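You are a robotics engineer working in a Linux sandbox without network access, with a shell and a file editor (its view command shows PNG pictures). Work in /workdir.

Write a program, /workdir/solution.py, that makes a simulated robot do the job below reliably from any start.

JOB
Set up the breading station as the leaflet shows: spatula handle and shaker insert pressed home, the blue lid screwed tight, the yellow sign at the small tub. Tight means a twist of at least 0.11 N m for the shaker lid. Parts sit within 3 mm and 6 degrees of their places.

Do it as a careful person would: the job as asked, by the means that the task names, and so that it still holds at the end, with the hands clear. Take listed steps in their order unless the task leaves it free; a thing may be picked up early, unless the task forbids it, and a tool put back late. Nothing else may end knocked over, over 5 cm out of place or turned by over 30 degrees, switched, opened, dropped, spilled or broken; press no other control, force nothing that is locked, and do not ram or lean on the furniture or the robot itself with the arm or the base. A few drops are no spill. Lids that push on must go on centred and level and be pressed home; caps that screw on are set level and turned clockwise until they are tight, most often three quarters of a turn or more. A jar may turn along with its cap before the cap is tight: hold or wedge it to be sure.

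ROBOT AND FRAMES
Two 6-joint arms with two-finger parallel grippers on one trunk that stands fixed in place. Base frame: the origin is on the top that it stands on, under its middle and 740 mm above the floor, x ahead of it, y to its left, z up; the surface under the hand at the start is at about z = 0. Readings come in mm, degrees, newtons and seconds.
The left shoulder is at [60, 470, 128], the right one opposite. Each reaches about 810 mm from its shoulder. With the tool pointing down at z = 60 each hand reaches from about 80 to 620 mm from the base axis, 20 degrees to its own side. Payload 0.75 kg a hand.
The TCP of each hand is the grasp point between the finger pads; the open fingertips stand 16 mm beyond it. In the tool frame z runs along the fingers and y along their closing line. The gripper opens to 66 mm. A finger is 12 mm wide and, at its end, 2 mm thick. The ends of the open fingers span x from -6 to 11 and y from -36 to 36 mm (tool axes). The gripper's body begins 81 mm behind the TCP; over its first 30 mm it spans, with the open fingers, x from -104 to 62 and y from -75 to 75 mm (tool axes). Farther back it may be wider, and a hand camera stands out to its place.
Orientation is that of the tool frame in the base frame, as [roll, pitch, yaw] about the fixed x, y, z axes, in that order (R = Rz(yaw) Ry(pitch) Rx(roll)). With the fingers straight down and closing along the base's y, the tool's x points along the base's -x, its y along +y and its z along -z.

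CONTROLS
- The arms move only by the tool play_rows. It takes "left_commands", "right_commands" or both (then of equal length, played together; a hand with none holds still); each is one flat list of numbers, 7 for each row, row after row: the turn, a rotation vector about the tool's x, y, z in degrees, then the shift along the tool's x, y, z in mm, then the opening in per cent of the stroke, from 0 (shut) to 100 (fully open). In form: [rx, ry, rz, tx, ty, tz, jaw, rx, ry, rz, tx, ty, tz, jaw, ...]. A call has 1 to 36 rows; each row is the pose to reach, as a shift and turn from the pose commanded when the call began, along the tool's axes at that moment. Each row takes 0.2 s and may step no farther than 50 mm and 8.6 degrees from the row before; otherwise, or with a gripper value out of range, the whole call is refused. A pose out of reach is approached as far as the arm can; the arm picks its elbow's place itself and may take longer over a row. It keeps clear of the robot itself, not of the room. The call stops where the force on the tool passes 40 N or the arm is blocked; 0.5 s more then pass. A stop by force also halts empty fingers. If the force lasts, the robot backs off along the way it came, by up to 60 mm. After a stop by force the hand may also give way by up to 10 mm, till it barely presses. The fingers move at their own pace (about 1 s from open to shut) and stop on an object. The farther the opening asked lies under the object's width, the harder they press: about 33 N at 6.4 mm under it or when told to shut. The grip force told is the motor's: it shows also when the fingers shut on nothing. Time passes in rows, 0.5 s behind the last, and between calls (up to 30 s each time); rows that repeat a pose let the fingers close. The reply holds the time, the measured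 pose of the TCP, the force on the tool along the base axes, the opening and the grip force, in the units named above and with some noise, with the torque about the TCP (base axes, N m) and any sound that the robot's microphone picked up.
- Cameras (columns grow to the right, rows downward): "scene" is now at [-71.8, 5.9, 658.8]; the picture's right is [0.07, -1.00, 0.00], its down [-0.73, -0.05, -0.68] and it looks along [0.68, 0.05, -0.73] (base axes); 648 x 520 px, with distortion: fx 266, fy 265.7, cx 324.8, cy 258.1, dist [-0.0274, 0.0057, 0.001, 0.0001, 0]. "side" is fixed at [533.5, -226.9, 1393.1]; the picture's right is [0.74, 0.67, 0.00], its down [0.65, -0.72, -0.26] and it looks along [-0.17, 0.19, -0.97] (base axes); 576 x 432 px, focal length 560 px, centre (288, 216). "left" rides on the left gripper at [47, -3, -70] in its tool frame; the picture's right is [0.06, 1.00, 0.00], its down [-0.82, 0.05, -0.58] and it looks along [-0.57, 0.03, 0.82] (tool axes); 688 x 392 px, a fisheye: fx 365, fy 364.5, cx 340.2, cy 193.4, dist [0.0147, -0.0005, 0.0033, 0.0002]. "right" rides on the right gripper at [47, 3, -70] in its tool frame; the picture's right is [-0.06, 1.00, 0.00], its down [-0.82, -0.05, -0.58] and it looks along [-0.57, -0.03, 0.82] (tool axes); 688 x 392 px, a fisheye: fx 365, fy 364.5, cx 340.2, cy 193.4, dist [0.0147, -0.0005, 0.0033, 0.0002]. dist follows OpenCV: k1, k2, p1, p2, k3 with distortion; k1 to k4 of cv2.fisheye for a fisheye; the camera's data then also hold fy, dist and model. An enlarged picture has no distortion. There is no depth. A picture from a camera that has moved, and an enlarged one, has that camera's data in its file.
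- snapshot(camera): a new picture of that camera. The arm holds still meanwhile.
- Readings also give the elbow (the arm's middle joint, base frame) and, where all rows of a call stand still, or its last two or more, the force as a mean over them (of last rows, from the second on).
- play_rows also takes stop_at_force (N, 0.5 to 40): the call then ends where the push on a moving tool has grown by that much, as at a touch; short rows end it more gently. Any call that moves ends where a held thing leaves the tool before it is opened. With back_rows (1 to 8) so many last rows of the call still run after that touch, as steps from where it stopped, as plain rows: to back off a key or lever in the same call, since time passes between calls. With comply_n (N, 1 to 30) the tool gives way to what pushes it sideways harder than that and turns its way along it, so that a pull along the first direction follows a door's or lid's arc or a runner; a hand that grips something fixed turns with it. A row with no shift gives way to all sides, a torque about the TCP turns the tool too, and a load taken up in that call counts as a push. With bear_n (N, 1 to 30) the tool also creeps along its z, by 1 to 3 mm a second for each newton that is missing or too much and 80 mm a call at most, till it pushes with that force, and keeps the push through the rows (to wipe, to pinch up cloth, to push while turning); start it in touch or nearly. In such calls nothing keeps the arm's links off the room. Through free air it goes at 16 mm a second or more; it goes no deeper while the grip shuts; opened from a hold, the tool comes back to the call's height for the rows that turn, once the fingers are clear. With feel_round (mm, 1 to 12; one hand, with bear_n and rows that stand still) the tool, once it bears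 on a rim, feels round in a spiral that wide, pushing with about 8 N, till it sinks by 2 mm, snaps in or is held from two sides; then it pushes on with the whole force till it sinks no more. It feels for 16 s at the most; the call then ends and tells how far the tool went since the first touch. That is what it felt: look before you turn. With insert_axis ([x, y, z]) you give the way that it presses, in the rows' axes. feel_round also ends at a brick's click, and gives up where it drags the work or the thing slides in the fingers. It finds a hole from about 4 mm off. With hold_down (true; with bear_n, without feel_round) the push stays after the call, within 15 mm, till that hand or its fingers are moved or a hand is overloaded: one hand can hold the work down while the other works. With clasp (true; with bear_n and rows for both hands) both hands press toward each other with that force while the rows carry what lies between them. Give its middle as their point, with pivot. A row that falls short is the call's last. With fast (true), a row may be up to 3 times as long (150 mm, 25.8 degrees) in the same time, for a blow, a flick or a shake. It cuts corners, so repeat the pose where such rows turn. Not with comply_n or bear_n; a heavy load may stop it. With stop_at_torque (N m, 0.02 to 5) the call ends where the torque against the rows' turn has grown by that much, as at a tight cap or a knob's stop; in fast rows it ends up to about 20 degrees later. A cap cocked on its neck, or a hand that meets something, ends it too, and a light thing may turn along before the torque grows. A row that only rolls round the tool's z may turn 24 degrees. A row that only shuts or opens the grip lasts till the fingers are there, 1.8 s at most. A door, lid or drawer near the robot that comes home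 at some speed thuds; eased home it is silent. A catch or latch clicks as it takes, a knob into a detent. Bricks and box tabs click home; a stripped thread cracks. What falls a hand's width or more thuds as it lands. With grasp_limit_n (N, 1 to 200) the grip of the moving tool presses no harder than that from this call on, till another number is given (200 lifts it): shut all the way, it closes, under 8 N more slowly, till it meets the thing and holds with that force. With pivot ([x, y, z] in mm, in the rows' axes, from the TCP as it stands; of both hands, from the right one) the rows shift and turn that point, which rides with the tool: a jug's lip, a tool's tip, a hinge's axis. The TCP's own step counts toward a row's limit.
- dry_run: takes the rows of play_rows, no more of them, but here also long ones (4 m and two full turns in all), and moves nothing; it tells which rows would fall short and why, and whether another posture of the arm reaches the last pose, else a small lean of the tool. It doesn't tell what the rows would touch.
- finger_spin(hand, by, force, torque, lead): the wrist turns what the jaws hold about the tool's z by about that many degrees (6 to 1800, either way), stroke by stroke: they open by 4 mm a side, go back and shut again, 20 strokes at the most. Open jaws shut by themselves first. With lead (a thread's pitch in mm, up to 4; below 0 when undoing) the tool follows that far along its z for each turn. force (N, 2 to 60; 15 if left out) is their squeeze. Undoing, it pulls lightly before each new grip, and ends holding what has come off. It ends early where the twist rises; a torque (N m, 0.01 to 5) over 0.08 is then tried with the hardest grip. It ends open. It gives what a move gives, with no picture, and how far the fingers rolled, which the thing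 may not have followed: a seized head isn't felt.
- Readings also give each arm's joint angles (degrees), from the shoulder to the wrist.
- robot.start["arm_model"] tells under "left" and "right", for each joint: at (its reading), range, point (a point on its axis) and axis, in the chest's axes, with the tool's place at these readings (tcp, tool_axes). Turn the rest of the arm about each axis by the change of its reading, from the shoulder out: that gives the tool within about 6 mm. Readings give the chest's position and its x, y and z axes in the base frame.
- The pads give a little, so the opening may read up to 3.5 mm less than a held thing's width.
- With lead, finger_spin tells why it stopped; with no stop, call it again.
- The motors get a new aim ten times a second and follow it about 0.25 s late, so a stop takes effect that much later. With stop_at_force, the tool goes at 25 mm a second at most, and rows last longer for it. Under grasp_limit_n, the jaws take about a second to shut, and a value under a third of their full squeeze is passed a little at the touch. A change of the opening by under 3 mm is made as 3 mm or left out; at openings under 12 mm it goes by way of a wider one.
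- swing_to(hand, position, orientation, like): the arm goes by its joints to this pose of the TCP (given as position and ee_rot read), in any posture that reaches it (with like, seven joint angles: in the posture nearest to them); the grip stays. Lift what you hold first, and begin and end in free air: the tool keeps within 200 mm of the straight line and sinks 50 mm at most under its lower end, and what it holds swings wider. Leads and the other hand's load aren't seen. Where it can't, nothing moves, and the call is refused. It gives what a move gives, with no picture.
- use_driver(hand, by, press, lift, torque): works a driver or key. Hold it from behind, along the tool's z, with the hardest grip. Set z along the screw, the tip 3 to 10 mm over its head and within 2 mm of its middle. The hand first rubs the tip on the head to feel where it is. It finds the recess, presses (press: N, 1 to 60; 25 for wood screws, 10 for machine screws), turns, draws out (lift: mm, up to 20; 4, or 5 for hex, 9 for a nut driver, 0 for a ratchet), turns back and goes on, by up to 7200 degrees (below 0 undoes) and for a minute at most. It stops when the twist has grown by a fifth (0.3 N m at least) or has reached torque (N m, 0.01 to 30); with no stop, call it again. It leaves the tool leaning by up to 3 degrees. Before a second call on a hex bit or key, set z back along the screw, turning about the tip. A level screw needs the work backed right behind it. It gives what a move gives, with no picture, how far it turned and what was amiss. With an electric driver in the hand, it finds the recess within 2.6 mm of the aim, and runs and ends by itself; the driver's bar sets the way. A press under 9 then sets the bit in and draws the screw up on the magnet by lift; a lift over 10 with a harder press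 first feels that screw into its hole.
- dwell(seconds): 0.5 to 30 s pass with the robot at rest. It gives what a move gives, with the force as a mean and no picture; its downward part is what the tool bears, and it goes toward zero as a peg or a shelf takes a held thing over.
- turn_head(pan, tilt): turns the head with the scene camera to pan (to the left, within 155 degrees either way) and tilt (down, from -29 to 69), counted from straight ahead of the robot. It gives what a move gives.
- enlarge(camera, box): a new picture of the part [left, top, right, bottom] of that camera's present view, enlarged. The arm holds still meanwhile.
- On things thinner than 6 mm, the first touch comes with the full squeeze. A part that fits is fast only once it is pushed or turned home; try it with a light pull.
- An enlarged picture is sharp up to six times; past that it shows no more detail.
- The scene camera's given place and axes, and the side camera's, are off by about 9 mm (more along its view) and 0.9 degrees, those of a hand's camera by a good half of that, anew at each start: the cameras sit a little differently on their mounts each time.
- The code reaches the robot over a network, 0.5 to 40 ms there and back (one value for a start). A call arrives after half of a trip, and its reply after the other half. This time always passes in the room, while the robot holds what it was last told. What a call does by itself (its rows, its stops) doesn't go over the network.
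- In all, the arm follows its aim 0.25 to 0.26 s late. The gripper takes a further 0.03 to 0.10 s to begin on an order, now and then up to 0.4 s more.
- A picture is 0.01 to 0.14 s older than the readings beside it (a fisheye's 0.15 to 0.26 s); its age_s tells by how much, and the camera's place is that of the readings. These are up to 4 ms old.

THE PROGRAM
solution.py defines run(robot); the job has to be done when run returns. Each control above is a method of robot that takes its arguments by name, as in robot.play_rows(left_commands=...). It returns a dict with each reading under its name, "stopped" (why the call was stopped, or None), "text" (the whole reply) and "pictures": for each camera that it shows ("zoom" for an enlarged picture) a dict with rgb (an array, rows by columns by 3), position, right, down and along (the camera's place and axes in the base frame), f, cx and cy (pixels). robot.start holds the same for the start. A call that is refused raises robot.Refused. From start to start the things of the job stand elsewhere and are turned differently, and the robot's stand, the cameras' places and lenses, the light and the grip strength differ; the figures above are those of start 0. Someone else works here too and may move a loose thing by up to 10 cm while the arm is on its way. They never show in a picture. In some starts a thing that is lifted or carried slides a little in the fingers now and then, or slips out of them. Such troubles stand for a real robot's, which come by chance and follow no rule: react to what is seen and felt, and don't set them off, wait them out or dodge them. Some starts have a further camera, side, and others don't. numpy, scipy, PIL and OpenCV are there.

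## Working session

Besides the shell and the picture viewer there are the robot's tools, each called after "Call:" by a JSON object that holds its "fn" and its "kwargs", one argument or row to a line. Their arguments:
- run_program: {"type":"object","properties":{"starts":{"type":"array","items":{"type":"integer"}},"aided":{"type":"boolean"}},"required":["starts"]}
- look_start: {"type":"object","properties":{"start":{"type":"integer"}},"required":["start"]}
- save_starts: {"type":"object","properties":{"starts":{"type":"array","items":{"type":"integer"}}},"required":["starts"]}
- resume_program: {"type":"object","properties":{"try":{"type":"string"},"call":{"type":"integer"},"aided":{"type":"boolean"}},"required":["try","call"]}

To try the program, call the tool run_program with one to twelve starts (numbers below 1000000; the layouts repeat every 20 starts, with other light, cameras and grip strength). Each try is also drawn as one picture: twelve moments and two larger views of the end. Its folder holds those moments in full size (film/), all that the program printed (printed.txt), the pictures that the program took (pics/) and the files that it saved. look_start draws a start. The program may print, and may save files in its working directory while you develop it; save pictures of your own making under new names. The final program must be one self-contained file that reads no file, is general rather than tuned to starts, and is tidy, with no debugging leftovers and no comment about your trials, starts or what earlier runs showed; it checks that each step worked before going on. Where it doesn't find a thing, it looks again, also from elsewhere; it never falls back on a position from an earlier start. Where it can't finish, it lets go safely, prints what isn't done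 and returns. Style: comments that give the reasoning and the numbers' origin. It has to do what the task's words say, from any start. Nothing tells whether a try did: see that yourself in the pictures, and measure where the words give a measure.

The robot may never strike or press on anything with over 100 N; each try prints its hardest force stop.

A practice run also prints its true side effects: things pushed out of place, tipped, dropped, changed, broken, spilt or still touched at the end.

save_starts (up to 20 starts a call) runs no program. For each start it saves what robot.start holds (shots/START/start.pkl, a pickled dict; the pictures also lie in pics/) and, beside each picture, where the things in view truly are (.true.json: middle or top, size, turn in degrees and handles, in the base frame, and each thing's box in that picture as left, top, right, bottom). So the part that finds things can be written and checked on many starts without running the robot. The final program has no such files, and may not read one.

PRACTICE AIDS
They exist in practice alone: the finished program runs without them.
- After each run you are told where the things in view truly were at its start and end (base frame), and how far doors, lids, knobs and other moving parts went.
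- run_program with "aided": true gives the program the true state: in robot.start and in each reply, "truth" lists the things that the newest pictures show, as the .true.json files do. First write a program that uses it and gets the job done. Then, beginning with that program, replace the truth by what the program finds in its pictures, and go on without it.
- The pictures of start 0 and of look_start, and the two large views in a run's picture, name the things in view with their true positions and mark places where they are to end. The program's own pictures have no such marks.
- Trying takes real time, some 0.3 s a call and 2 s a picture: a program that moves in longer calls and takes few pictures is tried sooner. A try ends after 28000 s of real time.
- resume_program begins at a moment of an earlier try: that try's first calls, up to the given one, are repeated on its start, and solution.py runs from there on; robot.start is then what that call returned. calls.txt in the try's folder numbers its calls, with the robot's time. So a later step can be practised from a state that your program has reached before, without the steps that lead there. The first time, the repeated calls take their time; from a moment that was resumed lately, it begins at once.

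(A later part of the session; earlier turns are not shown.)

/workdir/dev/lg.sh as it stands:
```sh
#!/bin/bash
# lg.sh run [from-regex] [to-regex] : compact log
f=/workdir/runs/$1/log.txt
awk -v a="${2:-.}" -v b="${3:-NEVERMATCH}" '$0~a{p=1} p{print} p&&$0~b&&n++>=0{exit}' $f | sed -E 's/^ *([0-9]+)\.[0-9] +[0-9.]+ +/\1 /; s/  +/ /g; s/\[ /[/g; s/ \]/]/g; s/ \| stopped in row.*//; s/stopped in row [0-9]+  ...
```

Call:
{"fn": "run_program", "kwargs": {
  "starts": [5003,6001,6003,6004,6009,6010,6011,6013,6015,6017,6018,6019],
  "aided": true
}}

```text
start 5003: the program ran to its end; ended at 28 s after 16 calls; force stops 0; side effects: none; picture: runs/028_start5003/film.png
truly, at the start (base frame, mm): breading board middle [323.0, 117.0, 27.0], turned -90.0 degrees; small breading tub middle [250.0, 534.0, 26.0], turned -95.0 degrees; mayo sign middle [230.0, 415.0, 25.0], turned -95.0 degrees; large breading tub middle [414.0, 510.0, 29.0], turned -95.0 degrees; crumbs sign middle [310.0, 408.0, 25.0], turned -95.0 degrees; crumb sifter middle [392.0, -149.0, 33.0], turned -81.0 degrees; spatula head middle [305.0, -271.0, 42.0], turned -81.0 degrees; herb shaker middle [270.0, -148.0, 50.0], turned -81.0 degrees; spatula handle middle [427.0, -260.0, 89.0], turned -81.0 degrees; shaker insert middle [189.0, -166.0, 10.0], turned -81.0 degrees; shaker lid middle [211.0, -264.0, 17.0], turned -81.0 degrees; utensil tray middle [315.0, -207.0, 22.0], turned -81.0 degrees; breading station leaflet middle [573.0, 117.0, 133.0], turned -90.0 degrees; tub tray middle [336.0, 482.0, 7.0], turned -95.0 degrees
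truly, at the end (base frame, mm): breading board middle [323.0, 117.0, 27.0], turned -90.0 degrees; small breading tub middle [250.0, 534.0, 26.0], turned -95.0 degrees; mayo sign middle [230.0, 415.0, 25.0], turned -95.0 degrees; large breading tub middle [414.0, 510.0, 29.0], turned -95.0 degrees; crumbs sign middle [310.0, 408.0, 25.0], turned -95.0 degrees; crumb sifter middle [392.0, -149.0, 33.0], turned -81.0 degrees; spatula head middle [305.0, -271.0, 42.0], turned -81.0 degrees; herb shaker middle [270.0, -148.0, 50.0], turned -81.0 degrees; spatula handle middle [427.0, -260.0, 89.0], turned -81.0 degrees; shaker insert middle [189.0, -166.0, 10.0], turned -81.0 degrees; shaker lid middle [211.0, -264.0, 17.0], turned -81.0 degrees; tub tray middle [336.0, 482.0, 7.0], turned -95.0 degrees
[]
cpu 15 pictures 9

start 6001: the program ran to its end; ended at 25 s after 16 calls; force stops 0; side effects: none; picture: runs/028_start6001/film.png
truly, at the start (base frame, mm): breading board middle [373.0, 67.0, 27.0], turned -90.0 degrees; small breading tub middle [271.0, 406.0, 26.0], turned -76.0 degrees; mayo sign middle [290.0, 288.0, 25.0], turned -76.0 degrees; large breading tub middle [433.0, 436.0, 29.0], turned -76.0 degrees; crumbs sign middle [368.0, 307.0, 25.0], turned -76.0 degrees; crumb sifter middle [411.0, -214.0, 33.0], turned -73.0 degrees; spatula head middle [343.0, -348.0, 42.0], turned -73.0 degrees; herb shaker middle [291.0, -231.0, 50.0], turned -73.0 degrees; spatula handle middle [462.0, -319.0, 89.0], turned -73.0 degrees; shaker insert middle [213.0, -260.0, 10.0], turned -73.0 degrees; shaker lid middle [248.0, -354.0, 17.0], turned -73.0 degrees; utensil tray middle [343.0, -283.0, 22.0], turned -73.0 degrees; breading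 station leaflet middle [623.0, 67.0, 133.0], turned -90.0 degrees; tub tray middle [369.0, 384.0, 7.0], turned -76.0 degrees
truly, at the end (base frame, mm): breading board middle [373.0, 67.0, 27.0], turned -90.0 degrees; small breading tub middle [271.0, 406.0, 26.0], turned -76.0 degrees; mayo sign middle [290.0, 288.0, 25.0], turned -76.0 degrees; large breading tub middle [433.0, 436.0, 29.0], turned -76.0 degrees; crumbs sign middle [368.0, 307.0, 25.0], turned -76.0 degrees; crumb sifter middle [411.0, -214.0, 33.0], turned -73.0 degrees; spatula head middle [343.0, -348.0, 42.0], turned -73.0 degrees; herb shaker middle [291.0, -231.0, 50.0], turned -73.0 degrees; spatula handle middle [462.0, -319.0, 89.0], turned -73.0 degrees; shaker insert middle [213.0, -260.0, 10.0], turned -73.0 degrees; shaker lid middle [248.0, -354.0, 17.0], turned -73.0 degrees; tub tray middle [369.0, 384.0, 7.0], turned -76.0 degrees
[]
cpu 13 pictures 9

start 6003: the program ran to its end; ended at 30 s after 16 calls; force stops 0; side effects: none; picture: runs/028_start6003/film.png
truly, at the start (base frame, mm): breading board middle [323.0, 117.0, 27.0], turned -90.0 degrees; small breading tub middle [250.0, 534.0, 26.0], turned -95.0 degrees; mayo sign middle [230.0, 415.0, 25.0], turned -95.0 degrees; large breading tub middle [414.0, 510.0, 29.0], turned -95.0 degrees; crumbs sign middle [310.0, 409.0, 25.0], turned -95.0 degrees; crumb sifter middle [392.0, -149.0, 33.0], turned -81.0 degrees; spatula head middle [305.0, -271.0, 42.0], turned -81.0 degrees; herb shaker middle [270.0, -148.0, 50.0], turned -81.0 degrees; spatula handle middle [427.0, -259.0, 89.0], turned -81.0 degrees; shaker insert middle [189.0, -166.0, 10.0], turned -81.0 degrees; shaker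 lid middle [211.0, -264.0, 17.0], turned -81.0 degrees; utensil tray middle [315.0, -207.0, 22.0], turned -81.0 degrees; breading station leaflet middle [573.0, 117.0, 133.0], turned -90.0 degrees; tub tray middle [336.0, 482.0, 7.0], turned -95.0 degrees
truly, at the end (base frame, mm): breading board middle [323.0, 117.0, 27.0], turned -90.0 degrees; small breading tub middle [250.0, 534.0, 26.0], turned -95.0 degrees; mayo sign middle [230.0, 415.0, 25.0], turned -95.0 degrees; large breading tub middle [414.0, 510.0, 29.0], turned -95.0 degrees; crumbs sign middle [310.0, 409.0, 25.0], turned -95.0 degrees; crumb sifter middle [392.0, -149.0, 33.0], turned -81.0 degrees; spatula head middle [305.0, -271.0, 42.0], turned -81.0 degrees; herb shaker middle [270.0, -148.0, 50.0], turned -81.0 degrees; spatula handle middle [427.0, -259.0, 89.0], turned -81.0 degrees; shaker insert middle [189.0, -166.0, 10.0], turned -81.0 degrees; shaker lid middle [211.0, -264.0, 17.0], turned -81.0 degrees; tub tray middle [336.0, 482.0, 7.0], turned -95.0 degrees
[]
cpu 18 pictures 9

start 6004: the program ran to its end; ended at 30 s after 16 calls; force stops 0; side effects: none; picture: runs/028_start6004/film.png
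truly, at the start (base frame, mm): breading board middle [373.0, 67.0, 27.0], turned -90.0 degrees; small breading tub middle [305.0, 471.0, 26.0], turned -91.0 degrees; mayo sign middle [293.0, 352.0, 25.0], turned -91.0 degrees; large breading tub middle [470.0, 458.0, 29.0], turned -91.0 degrees; crumbs sign middle [373.0, 350.0, 25.0], turned -91.0 degrees; crumb sifter middle [435.0, -218.0, 33.0], turned -87.0 degrees; spatula head middle [336.0, -330.0, 42.0], turned -87.0 degrees; herb shaker middle [314.0, -204.0, 50.0], turned -87.0 degrees; spatula handle middle [458.0, -332.0, 89.0], turned -87.0 degrees; shaker insert middle [231.0, -214.0, 10.0], turned -87.0 degrees; shaker lid middle [243.0, -313.0, 17.0], turned -87.0 degrees; utensil tray middle [352.0, -267.0, 22.0], turned -87.0 degrees; breading station leaflet middle [623.0, 67.0, 133.0], turned -90.0 degrees; tub tray middle [394.0, 425.0, 7.0], turned -91.0 degrees
truly, at the end (base frame, mm): breading board middle [373.0, 67.0, 27.0], turned -90.0 degrees; small breading tub middle [305.0, 471.0, 26.0], turned -91.0 degrees; mayo sign middle [293.0, 352.0, 25.0], turned -91.0 degrees; large breading tub middle [470.0, 458.0, 29.0], turned -91.0 degrees; crumbs sign middle [373.0, 350.0, 25.0], turned -91.0 degrees; crumb sifter middle [435.0, -218.0, 33.0], turned -87.0 degrees; spatula head middle [336.0, -330.0, 42.0], turned -87.0 degrees; herb shaker middle [314.0, -204.0, 50.0], turned -87.0 degrees; spatula handle middle [458.0, -332.0, 89.0], turned -87.0 degrees; shaker insert middle [231.0, -214.0, 10.0], turned -87.0 degrees; shaker lid middle [243.0, -313.0, 17.0], turned -87.0 degrees; tub tray middle [394.0, 425.0, 7.0], turned -91.0 degrees
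[]
cpu 18 pictures 9

start 6009: the program ran to its end; ended at 28 s after 16 calls; force stops 0; side effects: none; picture: runs/028_start6009/film.png
truly, at the start (base frame, mm): breading board middle [373.0, -33.0, 27.0], turned -90.0 degrees; small breading tub middle [242.0, 334.0, 26.0], turned -75.0 degrees; mayo sign middle [264.0, 216.0, 25.0], turned -75.0 degrees; large breading tub middle [404.0, 369.0, 29.0], turned -75.0 degrees; crumbs sign middle [341.0, 237.0, 25.0], turned -75.0 degrees; crumb sifter middle [432.0, -290.0, 33.0], turned -83.0 degrees; spatula head middle [340.0, -409.0, 42.0], turned -83.0 degrees; herb shaker middle [310.0, -284.0, 50.0], turned -83.0 degrees; spatula handle middle [462.0, -402.0, 89.0], turned -83.0 degrees; shaker insert middle [228.0, -299.0, 10.0], turned -83.0 degrees; shaker lid middle [246.0, -398.0, 17.0], turned -83.0 degrees; utensil tray middle [353.0, -345.0, 22.0], turned -83.0 degrees; tub tray middle [341.0, 315.0, 7.0], turned -75.0 degrees; breading station leaflet middle [634.0, -24.0, 133.0], turned -90.0 degrees
truly, at the end (base frame, mm): breading board middle [373.0, -33.0, 27.0], turned -90.0 degrees; small breading tub middle [242.0, 334.0, 26.0], turned -75.0 degrees; mayo sign middle [264.0, 216.0, 25.0], turned -75.0 degrees; large breading tub middle [404.0, 369.0, 29.0], turned -75.0 degrees; crumbs sign middle [341.0, 237.0, 25.0], turned -75.0 degrees; crumb sifter middle [432.0, -290.0, 33.0], turned -83.0 degrees; spatula head middle [340.0, -409.0, 42.0], turned -83.0 degrees; herb shaker middle [310.0, -284.0, 50.0], turned -83.0 degrees; spatula handle middle [462.0, -402.0, 89.0], turned -83.0 degrees; shaker insert middle [228.0, -299.0, 10.0], turned -83.0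 degrees; shaker lid middle [246.0, -398.0, 17.0], turned -83.0 degrees; utensil tray middle [353.0, -345.0, 22.0], turned -83.0 degrees; tub tray middle [341.0, 315.0, 7.0], turned -75.0 degrees
[]
cpu 19 pictures 9

start 6010: the program ran to its end; ended at 33 s after 16 calls; force stops 0; side effects: none; picture: runs/028_start6010/film.png
truly, at the start (base frame, mm): breading board middle [373.0, 117.0, 27.0], turned -90.0 degrees; small breading tub middle [281.0, 503.0, 26.0], turned -80.0 degrees; mayo sign middle [292.0, 383.0, 25.0], turned -80.0 degrees; large breading tub middle [445.0, 522.0, 29.0], turned -80.0 degrees; crumbs sign middle [371.0, 397.0, 25.0], turned -80.0 degrees; crumb sifter middle [431.0, -181.0, 33.0], turned -85.0 degrees; spatula head middle [336.0, -297.0, 42.0], turned -85.0 degrees; herb shaker middle [310.0, -172.0, 50.0], turned -85.0 degrees; spatula handle middle [459.0, -294.0, 89.0], turned -85.0 degrees; shaker insert middle [228.0, -184.0, 10.0], turned -85.0 degrees; shaker lid middle [243.0, -283.0, 17.0], turned -85.0 degrees; utensil tray middle [351.0, -233.0, 22.0], turned -85.0 degrees; breading station leaflet middle [623.0, 117.0, 133.0], turned -90.0 degrees; tub tray middle [377.0, 474.0, 7.0], turned -80.0 degrees
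truly, at the end (base frame, mm): breading board middle [373.0, 117.0, 27.0], turned -90.0 degrees; small breading tub middle [281.0, 503.0, 26.0], turned -80.0 degrees; mayo sign middle [292.0, 383.0, 25.0], turned -80.0 degrees; large breading tub middle [445.0, 522.0, 29.0], turned -80.0 degrees; crumbs sign middle [371.0, 397.0, 25.0], turned -80.0 degrees; crumb sifter middle [431.0, -181.0, 33.0], turned -85.0 degrees; spatula head middle [336.0, -297.0, 42.0], turned -85.0 degrees; herb shaker middle [310.0, -172.0, 50.0], turned -85.0 degrees; spatula handle middle [459.0, -294.0, 89.0], turned -85.0 degrees; shaker insert middle [228.0, -184.0, 10.0], turned -85.0 degrees; shaker lid middle [243.0, -283.0, 17.0], turned -85.0 degrees; tub tray middle [377.0, 474.0, 7.0], turned -80.0 degrees
[]
cpu 22 pictures 9

start 6011: the program ran to its end; ended at 28 s after 16 calls; force stops 0; side effects: none; picture: runs/028_start6011/film.png
truly, at the start (base frame, mm): breading board middle [373.0, -33.0, 27.0], turned -90.0 degrees; small breading tub middle [244.0, 320.0, 26.0], turned -77.0 degrees; mayo sign middle [262.0, 201.0, 25.0], turned -77.0 degrees; large breading tub middle [407.0, 348.0, 29.0], turned -77.0 degrees; crumbs sign middle [340.0, 220.0, 25.0], turned -77.0 degrees; crumb sifter middle [423.0, -297.0, 33.0], turned -79.0 degrees; spatula head middle [339.0, -422.0, 42.0], turned -79.0 degrees; herb shaker middle [301.0, -300.0, 50.0], turned -79.0 degrees; spatula handle middle [461.0, -407.0, 89.0], turned -79.0 degrees; shaker insert middle [220.0, -320.0, 10.0], turned -79.0 degrees; shaker lid middle [245.0, -417.0, 17.0], turned -79.0 degrees; utensil tray middle [348.0, -357.0, 22.0], turned -79.0 degrees;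 breading station leaflet middle [629.0, -28.0, 133.0], turned -91.0 degrees; tub tray middle [342.0, 297.0, 7.0], turned -77.0 degrees
truly, at the end (base frame, mm): breading board middle [373.0, -33.0, 27.0], turned -90.0 degrees; small breading tub middle [244.0, 320.0, 26.0], turned -77.0 degrees; mayo sign middle [262.0, 201.0, 25.0], turned -77.0 degrees; large breading tub middle [407.0, 348.0, 29.0], turned -77.0 degrees; crumbs sign middle [340.0, 220.0, 25.0], turned -77.0 degrees; crumb sifter middle [423.0, -297.0, 33.0], turned -79.0 degrees; spatula head middle [339.0, -422.0, 42.0], turned -79.0 degrees; herb shaker middle [301.0, -300.0, 50.0], turned -79.0 degrees; spatula handle middle [461.0, -407.0, 89.0], turned -79.0 degrees; shaker insert middle [220.0, -320.0, 10.0], turned -79.0 degrees; shaker lid middle [245.0, -417.0, 17.0], turned -79.0 degrees; utensil tray middle [348.0, -357.0, 22.0], turned -79.0 degrees
[]
cpu 17 pictures 9

start 6013: the program ran to its end; ended at 31 s after 16 calls; force stops 0; side effects: none; picture: runs/028_start6013/film.png
truly, at the start (base frame, mm): breading board middle [373.0, 17.0, 27.0], turned -90.0 degrees; small breading tub middle [249.0, 368.0, 26.0], turned -77.0 degrees; mayo sign middle [265.0, 249.0, 25.0], turned -77.0 degrees; large breading tub middle [412.0, 394.0, 29.0], turned -77.0 degrees; crumbs sign middle [343.0, 266.0, 25.0], turned -77.0 degrees; crumb sifter middle [446.0, -232.0, 33.0], turned -78.0 degrees; spatula head middle [365.0, -358.0, 42.0], turned -78.0 degrees; herb shaker middle [324.0, -237.0, 50.0], turned -78.0 degrees; spatula handle middle [487.0, -341.0, 89.0], turned -78.0 degrees; shaker insert middle [244.0, -259.0, 10.0], turned -78.0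 degrees; shaker lid middle [271.0, -356.0, 17.0], turned -78.0 degrees; utensil tray middle [372.0, -293.0, 22.0], turned -78.0 degrees; breading station leaflet middle [623.0, 17.0, 133.0], turned -90.0 degrees; tub tray middle [347.0, 344.0, 7.0], turned -77.0 degrees
truly, at the end (base frame, mm): breading board middle [373.0, 17.0, 27.0], turned -90.0 degrees; small breading tub middle [249.0, 368.0, 26.0], turned -77.0 degrees; mayo sign middle [265.0, 249.0, 25.0], turned -77.0 degrees; large breading tub middle [412.0, 394.0, 29.0], turned -77.0 degrees; crumbs sign middle [343.0, 266.0, 25.0], turned -77.0 degrees; crumb sifter middle [446.0, -232.0, 33.0], turned -78.0 degrees; spatula head middle [365.0, -358.0, 42.0], turned -78.0 degrees; herb shaker middle [324.0, -237.0, 50.0], turned -78.0 degrees; spatula handle middle [487.0, -341.0, 89.0], turned -78.0 degrees; shaker insert middle [244.0, -259.0, 10.0], turned -78.0 degrees; shaker lid middle [271.0, -356.0, 17.0], turned -78.0 degrees; tub tray middle [347.0, 344.0, 7.0], turned -77.0 degrees
[]
cpu 19 pictures 9

start 6015: the program ran to its end; ended at 24 s after 16 calls; force stops 0; side effects: none; picture: runs/028_start6015/film.png
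truly, at the start (base frame, mm): breading board middle [373.0, 17.0, 27.0], turned -90.0 degrees; small breading tub middle [266.0, 373.0, 26.0], turned -66.0 degrees; mayo sign middle [307.0, 259.0, 25.0], turned -66.0 degrees; large breading tub middle [421.0, 431.0, 29.0], turned -66.0 degrees; crumbs sign middle [379.0, 292.0, 25.0], turned -66.0 degrees; crumb sifter middle [433.0, -272.0, 33.0], turned -75.0 degrees; spatula head middle [360.0, -402.0, 42.0], turned -75.0 degrees; herb shaker middle [312.0, -284.0, 50.0], turned -75.0 degrees; spatula handle middle [480.0, -378.0, 89.0], turned -75.0 degrees; shaker insert middle [233.0, -310.0, 10.0], turned -75.0 degrees; shaker lid middle [265.0, -405.0, 17.0], turned -75.0 degrees; utensil tray middle [363.0, -337.0, 22.0], turned -75.0 degrees; breading station leaflet middle [619.0, 48.0, 133.0], turned -88.0 degrees; tub tray middle [367.0, 368.0, 7.0], turned -66.0 degrees
truly, at the end (base frame, mm): breading board middle [373.0, 17.0, 27.0], turned -90.0 degrees; small breading tub middle [266.0, 373.0, 26.0], turned -66.0 degrees; mayo sign middle [307.0, 259.0, 25.0], turned -66.0 degrees; large breading tub middle [421.0, 431.0, 29.0], turned -66.0 degrees; crumbs sign middle [379.0, 292.0, 25.0], turned -66.0 degrees; crumb sifter middle [433.0, -272.0, 33.0], turned -75.0 degrees; spatula head middle [360.0, -402.0, 42.0], turned -75.0 degrees; herb shaker middle [312.0, -284.0, 50.0], turned -75.0 degrees; spatula handle middle [480.0, -378.0, 89.0], turned -75.0 degrees; shaker insert middle [233.0, -310.0, 10.0], turned -75.0 degrees; shaker lid middle [265.0, -405.0, 17.0], turned -75.0 degrees; tub tray middle [367.0, 368.0, 7.0], turned -66.0 degrees; utensil tray middle [363.0, -337.0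, 22.0], turned -75.0 degrees
[]
cpu 13 pictures 9

start 6017: the program ran to its end; ended at 30 s after 16 calls; force stops 0; side effects: none; picture: runs/028_start6017/film.png
truly, at the start (base frame, mm): breading board middle [336.0, 67.0, 27.0], turned -179.0 degrees; small breading tub middle [286.0, 468.0, 26.0], turned -87.0 degrees; mayo sign middle [283.0, 347.0, 25.0], turned -87.0 degrees; large breading tub middle [451.0, 467.0, 29.0], turned -87.0 degrees; crumbs sign middle [363.0, 352.0, 25.0], turned -87.0 degrees; crumb sifter middle [434.0, -173.0, 33.0], turned -76.0 degrees; spatula head middle [357.0, -302.0, 42.0], turned -76.0 degrees; herb shaker middle [312.0, -182.0, 50.0], turned -76.0 degrees; spatula handle middle [477.0, -281.0, 89.0], turned -76.0 degrees; shaker insert middle [233.0, -206.0, 10.0], turned -76.0 degrees; shaker lid middle [262.0, -302.0, 17.0], turned -76.0 degrees; utensil tray middle [362.0, -237.0, 22.0], turned -76.0 degrees; breading station leaflet middle [623.0, 67.0, 133.0], turned -90.0 degrees; tub tray middle [378.0, 428.0, 7.0], turned -87.0 degrees
truly, at the end (base frame, mm): breading board middle [336.0, 67.0, 27.0], turned -179.0 degrees; small breading tub middle [286.0, 468.0, 26.0], turned -87.0 degrees; mayo sign middle [283.0, 347.0, 25.0], turned -87.0 degrees; large breading tub middle [451.0, 467.0, 29.0], turned -87.0 degrees; crumbs sign middle [363.0, 352.0, 25.0], turned -87.0 degrees; crumb sifter middle [434.0, -173.0, 33.0], turned -76.0 degrees; spatula head middle [357.0, -302.0, 42.0], turned -76.0 degrees; herb shaker middle [312.0, -182.0, 50.0], turned -76.0 degrees; spatula handle middle [477.0, -281.0, 89.0], turned -76.0 degrees; shaker insert middle [233.0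, -206.0, 10.0], turned -76.0 degrees; shaker lid middle [262.0, -302.0, 17.0], turned -76.0 degrees; tub tray middle [378.0, 428.0, 7.0], turned -87.0 degrees
[]
cpu 17 pictures 9

start 6018: the program ran to its end; ended at 28 s after 16 calls; force stops 0; side effects: none; picture: runs/028_start6018/film.png
truly, at the start (base frame, mm): breading board middle [373.0, 117.0, 27.0], turned -90.0 degrees; small breading tub middle [247.0, 488.0, 26.0], turned -78.0 degrees; mayo sign middle [262.0, 368.0, 25.0], turned -78.0 degrees; large breading tub middle [411.0, 512.0, 29.0], turned -78.0 degrees; crumbs sign middle [340.0, 385.0, 25.0], turned -78.0 degrees; crumb sifter middle [439.0, -138.0, 33.0], turned -79.0 degrees; spatula head middle [357.0, -263.0, 42.0], turned -79.0 degrees; herb shaker middle [318.0, -142.0, 50.0], turned -79.0 degrees; spatula handle middle [478.0, -248.0, 89.0], turned -79.0 degrees; shaker insert middle [237.0, -162.0, 10.0], turned -79.0 degrees; shaker lid middle [262.0, -259.0, 17.0], turned -79.0 degrees; utensil tray middle [365.0, -199.0, 22.0], turned -79.0 degrees; breading station leaflet middle [624.0, 105.0, 133.0], turned -90.0 degrees; tub tray middle [344.0, 462.0, 7.0], turned -78.0 degrees
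truly, at the end (base frame, mm): breading board middle [373.0, 117.0, 27.0], turned -90.0 degrees; small breading tub middle [247.0, 488.0, 26.0], turned -78.0 degrees; mayo sign middle [262.0, 368.0, 25.0], turned -78.0 degrees; large breading tub middle [411.0, 512.0, 29.0], turned -78.0 degrees; crumbs sign middle [340.0, 385.0, 25.0], turned -78.0 degrees; crumb sifter middle [439.0, -138.0, 33.0], turned -79.0 degrees; spatula head middle [357.0, -263.0, 42.0], turned -79.0 degrees; herb shaker middle [318.0, -142.0, 50.0], turned -79.0 degrees; spatula handle middle [478.0, -248.0, 89.0], turned -79.0 degrees; shaker insert middle [237.0, -162.0, 10.0], turned -79.0 degrees; shaker lid middle [262.0, -259.0, 17.0], turned -79.0 degrees; tub tray middle [344.0, 462.0, 7.0], turned -78.0 degrees
[]
cpu 16 pictures 9

start 6019: the program ran to its end; ended at 26 s after 16 calls; force stops 0; side effects: none; picture: runs/028_start6019/film.png
truly, at the start (base frame, mm): breading board middle [373.0, 117.0, 27.0], turned -90.0 degrees; small breading tub middle [264.0, 508.0, 26.0], turned -82.0 degrees; mayo sign middle [270.0, 388.0, 25.0], turned -82.0 degrees; large breading tub middle [429.0, 520.0, 29.0], turned -82.0 degrees; crumbs sign middle [349.0, 399.0, 25.0], turned -82.0 degrees; crumb sifter middle [435.0, -158.0, 33.0], turned -81.0 degrees; spatula head middle [347.0, -279.0, 42.0], turned -81.0 degrees; herb shaker middle [313.0, -156.0, 50.0], turned -81.0 degrees; spatula handle middle [469.0, -269.0, 89.0], turned -81.0 degrees; shaker insert middle [232.0, -173.0, 10.0], turned -81.0 degrees; shaker lid middle [253.0, -271.0, 17.0], turned -81.0 degrees; utensil tray middle [358.0, -215.0, 22.0], turned -81.0 degrees;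 breading station leaflet middle [623.0, 117.0, 133.0], turned -90.0 degrees; tub tray middle [359.0, 476.0, 7.0], turned -82.0 degrees
truly, at the end (base frame, mm): breading board middle [373.0, 117.0, 27.0], turned -90.0 degrees; small breading tub middle [264.0, 508.0, 26.0], turned -82.0 degrees; mayo sign middle [270.0, 388.0, 25.0], turned -82.0 degrees; large breading tub middle [429.0, 520.0, 29.0], turned -82.0 degrees; crumbs sign middle [349.0, 399.0, 25.0], turned -82.0 degrees; crumb sifter middle [435.0, -158.0, 33.0], turned -81.0 degrees; spatula head middle [347.0, -279.0, 42.0], turned -81.0 degrees; herb shaker middle [313.0, -156.0, 50.0], turned -81.0 degrees; spatula handle middle [469.0, -269.0, 89.0], turned -81.0 degrees; shaker insert middle [232.0, -173.0, 10.0], turned -81.0 degrees; shaker lid middle [253.0, -271.0, 17.0], turned -81.0 degrees; tub tray middle [359.0, 476.0, 7.0], turned -82.0 degrees
[]
cpu 13 pictures 9
```

```bash
cd /workdir && for s in 5001 5009 5015; do echo "== $s"; grep -E "TROUBLE|NOTE|SEATED" runs/027_start$s/log.txt | cut -c1-7,14-130 | awk '{k=$0; sub(/^ *[0-9.]+ /,"",k); if(k!=p){ if(n>1) print "   (x" n ")"; print; n=1} else n++; p=k} END{if(n>1) print "   (x" n ")"}' | head -70; done
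```

```text
== 5001
  73.4 NOTE drop spatula head 0.68 at [ 355 -152  103]
  75.7 TROUBLE the spatula head slipped out of the fingers
  95.9 NOTE found spatula head q 1.11 at [ 330 -277   23] tilt 112 truth-est [-0.1  0.7  1.4] tilt 112
 126.2 NOTE drop shaker 0.44 at [ 248 -185   54]
 128.8 TROUBLE the shaker slipped out of the fingers
 148.1 NOTE found shaker q 0.94 at [ 271 -266   33] tilt 89 truth-est [-0.2  1.1  0.5] tilt 90
 178.4 NOTE found spatula head q 0.93 at [ 331 -278   10] tilt 88 truth-est [ 0.7  0.5 -0.2] tilt 89
 221.2 NOTE found shaker q 0.87 at [ 260 -266   28] tilt 90 truth-est [-0.2  1.6  0.5] tilt 90
 309.0 TROUBLE the spatula head has slid in the fingers
 341.4    SEATED spatula head fast False
 367.3 NOTE found spatula handle q 1.12 at [ 455 -321   88] tilt 1 truth-est [-1.3 -0.   0.9] tilt 1
 397.0 NOTE drop spatula handle 0.13 at [ 472 -307   81]
 399.4 TROUBLE the spatula handle slipped out of the fingers
 419.7 NOTE found spatula handle q 1.13 at [ 459 -319   89] tilt 4 truth-est [-0.3  0.1  0.3] tilt 3
 526.3    SEATED spatula handle fast True
 593.0    SEATED shaker fast False
 625.2 NOTE drop insert 0.71 at [393 -92 105]
 627.8 TROUBLE the insert slipped out of the fingers
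 659.6 NOTE found insert q 1.12 at [ 365 -120    5] tilt 1 truth-est [0.1 0.  1.1] tilt 0
 732.8    SEATED insert fast True
 764.5 NOTE drop lid 0.56 at [ 366 -134  124]
 767.2 TROUBLE the lid slipped out of the fingers
 790.7 NOTE found lid q 1.19 at [ 351 -178   27] tilt 1 truth-est [-0.5  0.4  0.6] tilt 0
 840.4    SEATED lid fast False
 987.1 NOTE drop small tub 0.94 at [335 145  84]
 990.0 TROUBLE the small tub slipped out of the fingers
1100.3 NOTE found small tub q 0.83 at [324 149  42] tilt 5 truth-est [-0.4 -0.5  1.1] tilt 5
1144.8    SEATED small tub fast False
1176.8 NOTE drop large tub 0.69 at [502  82 328]
1179.1 TROUBLE the large tub slipped out of the fingers
1497.0 NOTE found large tub q 0.75 at [503  80  75] tilt 47 truth-est [-0.6 -1.6 -0.4] tilt 47
1555.0    SEATED large tub fast False
1582.3 NOTE drop sifter 0.86 at [317  -6 147]
1584.7 TROUBLE the sifter slipped out of the fingers
1615.2 NOTE found sifter q 0.94 at [301  -6  43] tilt 180 truth-est [-1.4  0.7 47.7] tilt 0
1645.8 NOTE straightened [ 0.1  0.3  0.1  0.  -0.2 -0.1] still False
1652.1 TROUBLE no hand can bring the sifter to its place
   (x9)
1700.4 NOTE straightened [-0.2  0.3  0.6  0.1 -0.3  0.2] still False
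1707.9 TROUBLE no hand can bring the sifter to its place
   (x4)
1762.3    SEATED yellow sign fast False
1775.5 TROUBLE no hand gets at the sifter
   (x5)
1803.9 NOTE straightened [ 0.1  0.2  0.2  0.  -0.1  0.2] still False
1812.4 TROUBLE no hand gets at the sifter
   (x9)
1844.5 NOTE straightened [ 0.   0.2  0.3 -0.  -0.1 -0.7] still False
== 5009
  74.3 NOTE drop spatula head 0.58 at [ 453 -212  220]
  76.6 TROUBLE the spatula head slipped out of the fingers
 100.5 NOTE found spatula head q 1.00 at [ 453 -252   22] tilt 89 truth-est [ 1.2 -0.2 -1.9] tilt 89
 174.9    SEATED spatula head fast False
 210.4 NOTE drop spatula handle 0.63 at [ 520 -175   82]
 212.7 TROUBLE the spatula handle slipped out of the fingers
 231.0 NOTE found spatula handle q 1.08 at [ 456 -173   31] tilt 79 truth-est [-1.6  0.5  0.9] tilt 80
 305.7    SEATED spatula handle fast True
 340.8 TROUBLE the left arm was stopped on its way: left hand out of reach, approached as far as the arm can
   (x2)
 368.8 TROUBLE the right arm was stopped on its way: right hand out of reach, approached as far as the arm can
 384.5 TROUBLE the left arm was stopped on its way: left hand out of reach, approached as far as the arm can
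 403.7 NOTE drop shaker 0.34 at [ 348 -252   38]
 407.1 TROUBLE the shaker slipped out of the fingers
 429.1 NOTE found shaker q 0.87 at [ 334 -271   51] tilt 1 truth-est [-0.4  0.4 -0.8] tilt 0
 494.0    SEATED shaker fast False
 527.0 NOTE drop insert 0.57 at [ 410 -177  131]
 529.6 TROUBLE the insert slipped out of the fingers
 551.0 NOTE found insert q 1.14 at [ 402 -198   15] tilt 25 truth-est [ 1.8  0.7 -0.6] tilt 26
 612.9    SEATED insert fast True
 643.2 NOTE drop lid 0.90 at [ 435 -170  121]
 646.1 TROUBLE the lid slipped out of the fingers
 667.2 NOTE found lid q 1.20 at [ 414 -197   25] tilt 2 truth-est [-0.4  0.   0.6] tilt 3
 721.8    SEATED lid fast False
 879.1 NOTE drop small tub 0.21 at [244 319  68]
 881.5 TROUBLE the small tub slipped out of the fingers
 991.3 NOTE found small tub q 0.89 at [240 334  26] tilt 0 truth-est [ 0.2 -0.6 -0.6] tilt 0
1042.6    SEATED small tub fast False
1093.6    SEATED large tub fast False
1140.9    SEATED sifter fast False
1182.7    SEATED yellow sign fast False
1216.6 NOTE drop orange sign 0.98 at [ 270 -102   60]
1218.8 TROUBLE the orange sign slipped out of the fingers
1251.1 NOTE found orange sign q 0.96 at [284 -99  31] tilt 1 truth-est [-0.6  0.5  1.6] tilt 0
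1281.2 TROUBLE the fingers did not get the orange sign
   (x11)
1674.1 TROUBLE the orange sign did not go in
   (x2)
1790.9 NOTE found orange sign q 1.02 at [172 -62   1] tilt 91 truth-est [-0.  -0.3  1.9] tilt 90
1828.9 NOTE found sifter q 0.95 at [ 229 -124   51] tilt 12 truth-est [ 0.3 -0.3 -1.1] tilt 12
1867.2 NOTE found large tub q 0.93 at [ 231 -124   40] tilt 12 truth-est [-0.7 -0.8  2.1] tilt 12
1882.3 NOTE unseated large tub
1882.3 NOTE unseated sifter
1934.9 NOTE found sifter q 1.07 at [ 335 -211   47] tilt 7 truth-est [ 0.2  1.  -1.3] tilt 7
1966.7 TROUBLE there is no free spot for the sifter
   (x36)
== 5015
 115.8    SEATED spatula head fast False
 154.9 NOTE drop spatula handle 0.91 at [471  24 122]
 157.2 TROUBLE the spatula handle slipped out of the fingers
 178.5 NOTE found spatula handle q 1.16 at [530 -29  72] tilt 46 truth-est [-0.1  0.6 -0.1] tilt 46
 301.3    SEATED spatula handle fast True
 332.3 NOTE drop shaker 0.56 at [ 407 -179   52]
 335.0 TROUBLE the shaker slipped out of the fingers
 355.1 NOTE found shaker q 0.85 at [ 362 -166   32] tilt 82 truth-est [0.2 0.8 0.2] tilt 82
 411.6    SEATED shaker fast False
 442.5 NOTE drop insert 0.39 at [ 281 -222   72]
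 445.2 TROUBLE the insert slipped out of the fingers
 465.0 NOTE found insert q 1.23 at [ 267 -232   15] tilt 30 truth-est [-0.4  0.6  0.4] tilt 32
 537.3    SEATED insert fast True
 573.5 NOTE drop lid 0.70 at [ 448 -231  183]
 576.2 TROUBLE the lid slipped out of the fingers
 596.8 NOTE found lid q 1.20 at [ 459 -220   26] tilt 179 truth-est [-0.4  0.6  0.5] tilt 180
 704.4    SEATED lid fast False
 886.0 NOTE drop small tub 0.37 at [298 298  70]
 888.1 TROUBLE the small tub slipped out of the fingers
 940.9 NOTE found small tub q 1.01 at [271 351  26] tilt 0 truth-est [ 0.2 -0.5 -0.1] tilt 0
 993.5    SEATED small tub fast False
1024.2 NOTE drop large tub 0.73 at [464  14 304]
1026.4 TROUBLE the large tub slipped out of the fingers
1044.7 NOTE found large tub q 0.99 at [510 108  70] tilt 102 truth-est [-0.5 -0.8 -1. ] tilt 102
1056.0 TROUBLE no hand can bring the large tub to its place
1066.2 TROUBLE the left arm was stopped on its way: left hand out of reach, approached as far as the arm can
   (x4)
1115.6 TROUBLE no hand can bring the large tub to its place
   (x12)
1174.5 NOTE drop yellow sign 0.43 at [369 200  96]
1176.7 TROUBLE the yellow sign slipped out of the fingers
1196.2 NOTE found yellow sign q 1.04 at [320 186  10] tilt 71 truth-est [ 0.  -0.6  0.3] tilt 71
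1281.8    SEATED yellow sign fast False
1316.6 NOTE drop orange sign 0.69 at [330  29 155]
1318.9 TROUBLE the orange sign slipped out of the fingers
1337.4 NOTE found orange sign q 1.08 at [355  96  17] tilt 92 truth-est [-1.5 -0.6  2. ] tilt 90
1430.5    SEATED orange sign fast False
```

```bash
cd /workdir && W=200 dev/lg.sh 027_start5009 325 400 | grep -v "nudge\|picture\|: q \|lag" | head -50; grep -c "out of reach" runs/02[3-7]*/log.txt | grep -v ":0"
```

```text
1464 tracked board [-0.1 0.1 0.1]
1464 tracked utensil tray [0. -0. 0.]
1464 tracked tub tray [0. 0. -0.]
1464 off spatula head: [-2. 0.4 -0.4 0.2 0.5 0.3]
1464 off spatula handle: [1.6 0.2 0.4 -0.1 1.3 3.8]
1464 off shaker: [0.4 -0.1 0.5 0.1 0.1 -0.9]
1464 off insert: [-0.2 -0.1 0.3 -0.3 -2.3 -0.]
1464 off lid: [-0.4 0.2 -0.4 -0.1 -0.4 -0.]
1464 off small tub: [-0.1 -0.6 0.1 0.2 -0.2 -0.1]
1464 off large tub: [-1.4 -0.6 -0.5 0.2 -0.2 0.1]
1464 off sifter: [-1.2 -0.6 -0. -0.1 0.1 0.4]
1464 off yellow sign: [0.5 -0.5 -0.5 0.1 -0. -0.]
1464 off orange sign: [14.9 7.3 0.1 -0.5 -0.8 -0.3]
1464 === CHECKPOINT before orange sign 8 call 943
1464 plan orange sign: odd False 156 picks 162 places, direct 14.1
1464 plan orange sign: handover inf after 0
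1464 route right via 0 margin 15; ends 40 28
1473 #944 r 23 F[-5.6, -7.7, -1.5] T[-0.08, 0.05, -0.12] w66.1 
1474 STATE orange sign vs board sd [0.31 0.27 0.35 0.22 0.31 0.24]; truth-est [-0.8 0.9 -0.1] yaw -0 tilt 0/1 age 0
1476 #948 r 2 F[-3.8, -7.1, 0.2] T[0.0, 0.1, 0.07] w27.0 
1478 #949 r 5 F[0.6, 2.1, 3.2] T[-0.13, -0.02, 0.0] w27.0 
1478 settle right [-1.9 1.8 -0.4] turn [-0.1 0.1 0.1]
1479 #950 r 3 F[-3.4, -8.0, -1.0] T[-0.11, 0.06, 0.04] w27.0 
1479 settle right [0. -0.1 1.1] turn [-0. 0. -0.1]
1485 #951 r 2 F[-3.0, -6.5, -0.6] T[0.16, -0.08, -0.04] w7.5 
1485 gripped orange sign: 7.5
1485 TROUBLE the fingers did not get the orange sign
1485 === CHECKPOINT trouble 951 call 951
1486 #952 r 2 F[-4.2, -8.4, -0.4] T[0.06, -0.13, -0.03] w19.4 
1487 #953 r 4 F[-0.1, -0.5, -5.4] T[0.03, -0.11, -0.06] w19.4 
1487 route right via 0 margin 15; ends 25 40
1493 #954 r 23 F[2.6, -4.2, 4.1] T[-0.06, -0.15, 0.1] w65.8 
1494 tracked board [0. 0. 0.]
1494 tracked utensil tray [0. 0. -0.]
1494 tracked tub tray [-0. -0. 0.]
1494 off spatula head: [-1.9 0.3 -0.4 0.2 0.5 0.2]
1494 off spatula handle: [1.7 0.2 0.4 -0.1 1.3 4.]
1494 off shaker: [0.5 -0.2 0.5 0.1 0.1 -0.9]
1494 off insert: [-0.2 -0.1 0.3 -0.3 -2.3 -0.]
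1494 off lid: [-0.4 0.2 -0.4 -0.1 -0.4 -0.]
1494 off small tub: [-0. -0.7 0.2 0.2 -0.2 -0.1]
1494 off large tub: [-1.2 -0.7 -0.6 0.2 -0.2 0.]
1494 off sifter: [-1.1 -0.7 -0. -0.1 0.1 0.3]
1494 off yellow sign: [0.6 -0.5 -0.5 0.1 -0. -0.]
1494 off orange sign: [14.8 7.3 0. -0.5 -0.5 -0.3]
1494 === CHECKPOINT before orange sign 9 call 959
1494 plan orange sign: odd False 156 picks 162 places, direct 14.1
1494 plan orange sign: handover inf after 0
1494 route right via 0 margin 15; ends 40 27
1503 #960 r 21 F[-5.1, -8.3, -1.0] T[-0.05, 0.12, -0.12] w65.8 
runs/023_start2019/log.txt:4
runs/027_start5003/log.txt:128
runs/027_start5009/log.txt:8
runs/027_start5015/log.txt:8
runs/027_start5017/log.txt:1
```

```bash
cd /workdir && W=170 dev/lg.sh 027_start5009 1251 1320 | grep -v "nudge\|picture\|lag" | head -60; sed -n 100,158p src/a_geom.py; grep -n "class Kinematics" -A75 src/e_belief.py src/b_shapes.py | cut -d- -f3- | head -5
```

```text
1251 board: q 0.66 n 231 sur 1 step [-0.4 -0.3 -1.] [0.1 0. 0.]
1251 utensil tray: q 0.61 n 51 sur 1 step [1.3 -0.2 0.1] [0. 0. 0.1]
1251 tub tray: q 0.90 n 36 sur 1 step [1.4 -0.1 -0.9] [0.1 -0.1 0.1]
1251 hunt orange sign spot [304. -104. 0.] 15: q 0.85 gap -7.9 at [278. -97. 32.] tilt 17 pat -0.08 -0.38
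1251 hunt orange sign spot [304. -104. 0.] 15: q 0.85 gap -7.9 at [279. -97. 33.] tilt 17 pat -0.05 -0.29
1251 hunt orange sign spot [304. -104. 0.] 15: q 0.86 gap -7.8 at [278. -97. 35.] tilt 14 pat -0.04 -0.16
1251 hunt orange sign spot [304. -104. 0.] 15: q 0.96 gap -1.9 at [284. -99. 31.] tilt 1 pat 0.06 0.00
1251 hunt orange sign spot [304. -104. 0.] 15: q 0.34 gap -6.5 at [271. -109. 28.] tilt 15 pat -0.26 -0.04
1251 hunt orange sign spot [304. -104. 0.] 15: q 0.25 gap -0.8 at [339. 237. 25.] tilt 0 pat 0.00 0.00
1251 NOTE found orange sign q 0.96 at [284 -99 31] tilt 1 truth-est [-0.6 0.5 1.6] tilt 0
1251 route left via 0 margin 15; ends 39 40
1261 #824 l 20 F[5.1, 2.1, 4.6] T[-0.02, -0.09, -0.15] w65.5 
1262 #825 l 5 F[3.6, 3.4, 4.0] T[0.01, -0.12, -0.16] w65.5 
1262 off spatula head: [0.5 0.3 -0.4 0.2 0.4 0.2]
1262 off spatula handle: [0.8 0.1 0.5 -0. 1.4 3.]
1262 off shaker: [0.8 -0.3 0.6 -0. 0.1 -0.6]
1262 off insert: [-0.2 -0.1 0.3 -0.3 -2.3 -0.]
1262 off lid: [-0.7 0.1 -0.4 -0. -0.4 0.]
1262 off small tub: [0.1 -0.5 -0. 0.3 -0.2 -0.1]
1262 off large tub: [0. 0.2 -0.7 0.1 -0.2 -0.6]
1262 off sifter: [1.1 0.6 0. -0.1 0.1 -0.3]
1262 off yellow sign: [0.6 -0.4 -0.5 0.2 0. -0.]
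1262 off orange sign: [13.8 8.9 -1.6 0.4 1.3 1.2]
1262 === CHECKPOINT before orange sign 1 call 825
1262 plan orange sign: odd False 154 picks 162 places, direct 3.3
1262 route right via 0 margin 15; ends 40 27
1268 #826 r 21 F[-7.1, -8.3, -1.2] T[-0.16, 0.01, -0.09] w65.5 
1269 #827 r 1 F[-6.5, -9.2, -1.0] T[-0.1, 0.09, -0.1] w65.5 
1270 orange sign: q 0.85 n 76 sur 0 step [-0. 0.1 -0.1] [0.3 -0.1 0.3]
1270 right: q 0.63 n 36 sur 1 step [-0.3 0.3 -0.1] [0.2 -0.3 -0.]
1270 orange sign: q 0.81 n 99 sur 2 step [0. -0.3 0.5] [-0.4 -1.2 -0.6]
1270 board: q 0.64 n 179 sur 2 step [0.5 -0.2 -0.8] [-0.1 -0. 0.1]
1270 large tub: q 0.83 n 183 sur 1 step [-0.4 0.2 0.1] [0.1 0. -0.1]
1270 STATE orange sign vs board sd [0.34 0.35 0.5 0.4 0.41 0.25]; truth-est [-0.2 0.3 0.7] yaw 0 tilt 0/0 age 0
1272 #831 r 2 F[-3.2, -6.1, -0.8] T[-0.05, 0.12, -0.12] w26.7 
1274 #832 r 5 F[0.9, 0.4, 3.6] T[-0.07, 0.12, -0.01] w26.7 
1274 settle right [-2. 1.7 -0.2] turn [0. 0.1 0.5]
1275 #833 r 3 F[-4.0, -6.8, 0.6] T[-0.12, 0.1, -0.02] w26.7 
1275 settle right [-0.4 0.4 1.3] turn [0.3 0.1 0.2]
1281 #834 r 2 F[0.0, -2.5, 0.8] T[0.09, -0.17, -0.06] w7.8 
1281 gripped orange sign: 7.8
1281 TROUBLE the fingers did not get the orange sign
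1281 === CHECKPOINT trouble 834 call 834
1282 #835 r 2 F[-1.4, -4.8, 0.2] T[0.04, -0.11, 0.01] w20.0 
1283 #836 r 4 F[0.6, -0.7, -5.8] T[0.1, 0.02, -0.02] w20.0 
1283 route right via 0 margin 15; ends 27 40
1288 #837 r 21 F[4.3, -3.9, 4.6] T[-0.05, -0.1, 0.09] w66.1 
1289 #838 r 1 F[3.3, -3.3, 4.6] T[-0.13, -0.05, -0.09] w66.1 
1290 board: q 0.84 n 260 sur 0 step [-0.1 0. -0.] [-0. 0. -0.1]
1290 tracked board [-0.1 0.1 -0.1]
1290 sifter: q 0.82 n 188 sur 4 step [-1. 0.9 -0.1] [0. 0. 0.7]
1290 shaker: q 0.71 n 39 sur 0 step [-0.2 -0. -0.] [0. 0. 0.1]
1290 lid: q 0.94 n 121 sur 0 step [0.4 0. 0.] [0. 0. 0.1]
1290 spatula head: q 0.77 n 113 sur 0 step [0. -0. -0.] [0. 0. 0.1]
1290 spatula handle: q 0.95 n 55 sur 0 step [0.1 0. -0.] [-0. 0. 0.1]
1290 large tub: q 0.82 n 260 sur 3 step [-0.8 0.6 -0.] [-0. 0.1 0.6]
1290 small tub: q 0.83 n 260 sur 0 step [0.1 -0.2 0.] [-0. -0. 0.1]
1290 yellow sign: q 0.94 n 77 sur 0 step [0.1 -0.3 0.] [0. 0. 0.1]
1290 orange sign: q 0.89 n 89 sur 2 step [0.9 -0.2 0.2] [-0.2 0. -0.6]
1290 utensil tray: q 0.86 n 260 sur 0 step [-0.5 -0.1 -0.] [0. -0. -0.]
    return np.kron(np.eye(2), frame[:3, :3])


def tool_down(position, yaw=0.0, lean=0.0):
    """Fingers down, the camera side facing away from the heading yaw; lean tips the fingers toward it."""
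    return pose(position, turn(Z * yaw) @ turn(Y * (180.0 - lean)))


class Kinematics:
    """One arm as six joints: heading, shoulder, elbow, forearm roll, wrist pitch, wrist roll."""

    def __init__(self, model, chest):
        real = [0, 1, 3, 4, 5, 6]  # the third entry of the readings is a placeholder
        points = np.array(model["point"], float)
        self.sign = np.where([1, 0, 0, 1, 0, 1], np.sign(model["axis"][0][2]), 1.0)
        self.limits = np.sort(np.array(model["range"], float)[real] * self.sign[:, None], axis=1)
        self.shoulder = points[1] + chest
        upper = points[3] - points[1]
        self.upper = np.linalg.norm(upper)
        self.crook = np.degrees(np.arccos(upper[2] / self.upper))
        heading = turn(Z * model["at"][0] * self.sign[0]) @ X
        self.crook = np.copysign(self.crook, upper @ heading) - model["at"][1]
        self.fore = np.linalg.norm(points[5] - points[3])
        self.hand = np.linalg.norm(np.array(model["tcp"]) - points[5])

    def chain(self, q):
        """Tool pose, and a point on each joint's axis with that axis."""
        heading = turn(Z * q[0])
        elbow = self.shoulder + heading @ turn(Y * (q[1] + self.crook)) @ Z * self.upper
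        fore = heading @ turn(Y * (q[1] + q[2] - 90))
        wrist = elbow + fore[:, 0] * self.fore
        rolled = fore @ turn(X * q[3])
        hand = rolled @ turn(Y * q[4]) @ turn(X * q[5])
        tool = pose(wrist + hand[:, 0] * self.hand, np.c_[-hand[:, 2], hand[:, 1], hand[:, 0]])
        points = np.array([self.shoulder, self.shoulder, elbow, wrist, wrist, wrist])
        axes = np.array([Z, heading[:, 1], heading[:, 1], fore[:, 0], rolled[:, 1], hand[:, 0]])
        return tool, points, axes

    def tool(self, q):
        return self.chain(q)[0]

    def jacobian(self, q):
        """Tool shift (mm) and turn (degrees) for one degree of each joint."""
        tool, points, axes = self.chain(q)
        return np.r_[np.radians(np.cross(axes, tool[:3, 3] - points)).T, axes.T]

    def joints(self, tool):
        """Joint angles with the elbow up and the wrist bent forward; beyond its length the arm is straight."""
        wrist = tool[:3, 3] - tool[:3, 2] * self.hand - self.shoulder
        span = np.clip(np.linalg.norm(wrist), 50, self.upper + self.fore - 0.01)
        at_shoulder = np.arccos((self.upper ** 2 + span ** 2 - self.fore ** 2) / (2 * self.upper * span))
        at_elbow = np.arccos((self.upper ** 2 + self.fore ** 2 - span ** 2) / (2 * self.upper * self.fore))
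        q0 = np.degrees(np.arctan2(wrist[1], wrist[0]))
        q1 = np.degrees(np.arccos(unit(wrist)[2]) - at_shoulder) - self.crook
        q2 = 180 - np.degrees(at_elbow) + self.crook
        m = (turn(Z * q0) @ turn(Y * (q1 + q2 - 90))).T @ np.c_[tool[:3, 2], tool[:3, 1], -tool[:3, 0]]
        wrist_angles = [np.arctan2(m[1, 0], -m[2, 0]), np.arccos(np.clip(m[0, 0], -1, 1)),
                        np.arctan2(m[0, 1], m[0, 2])]
        return np.r_[q0, q1, q2, np.degrees(wrist_angles)]
```

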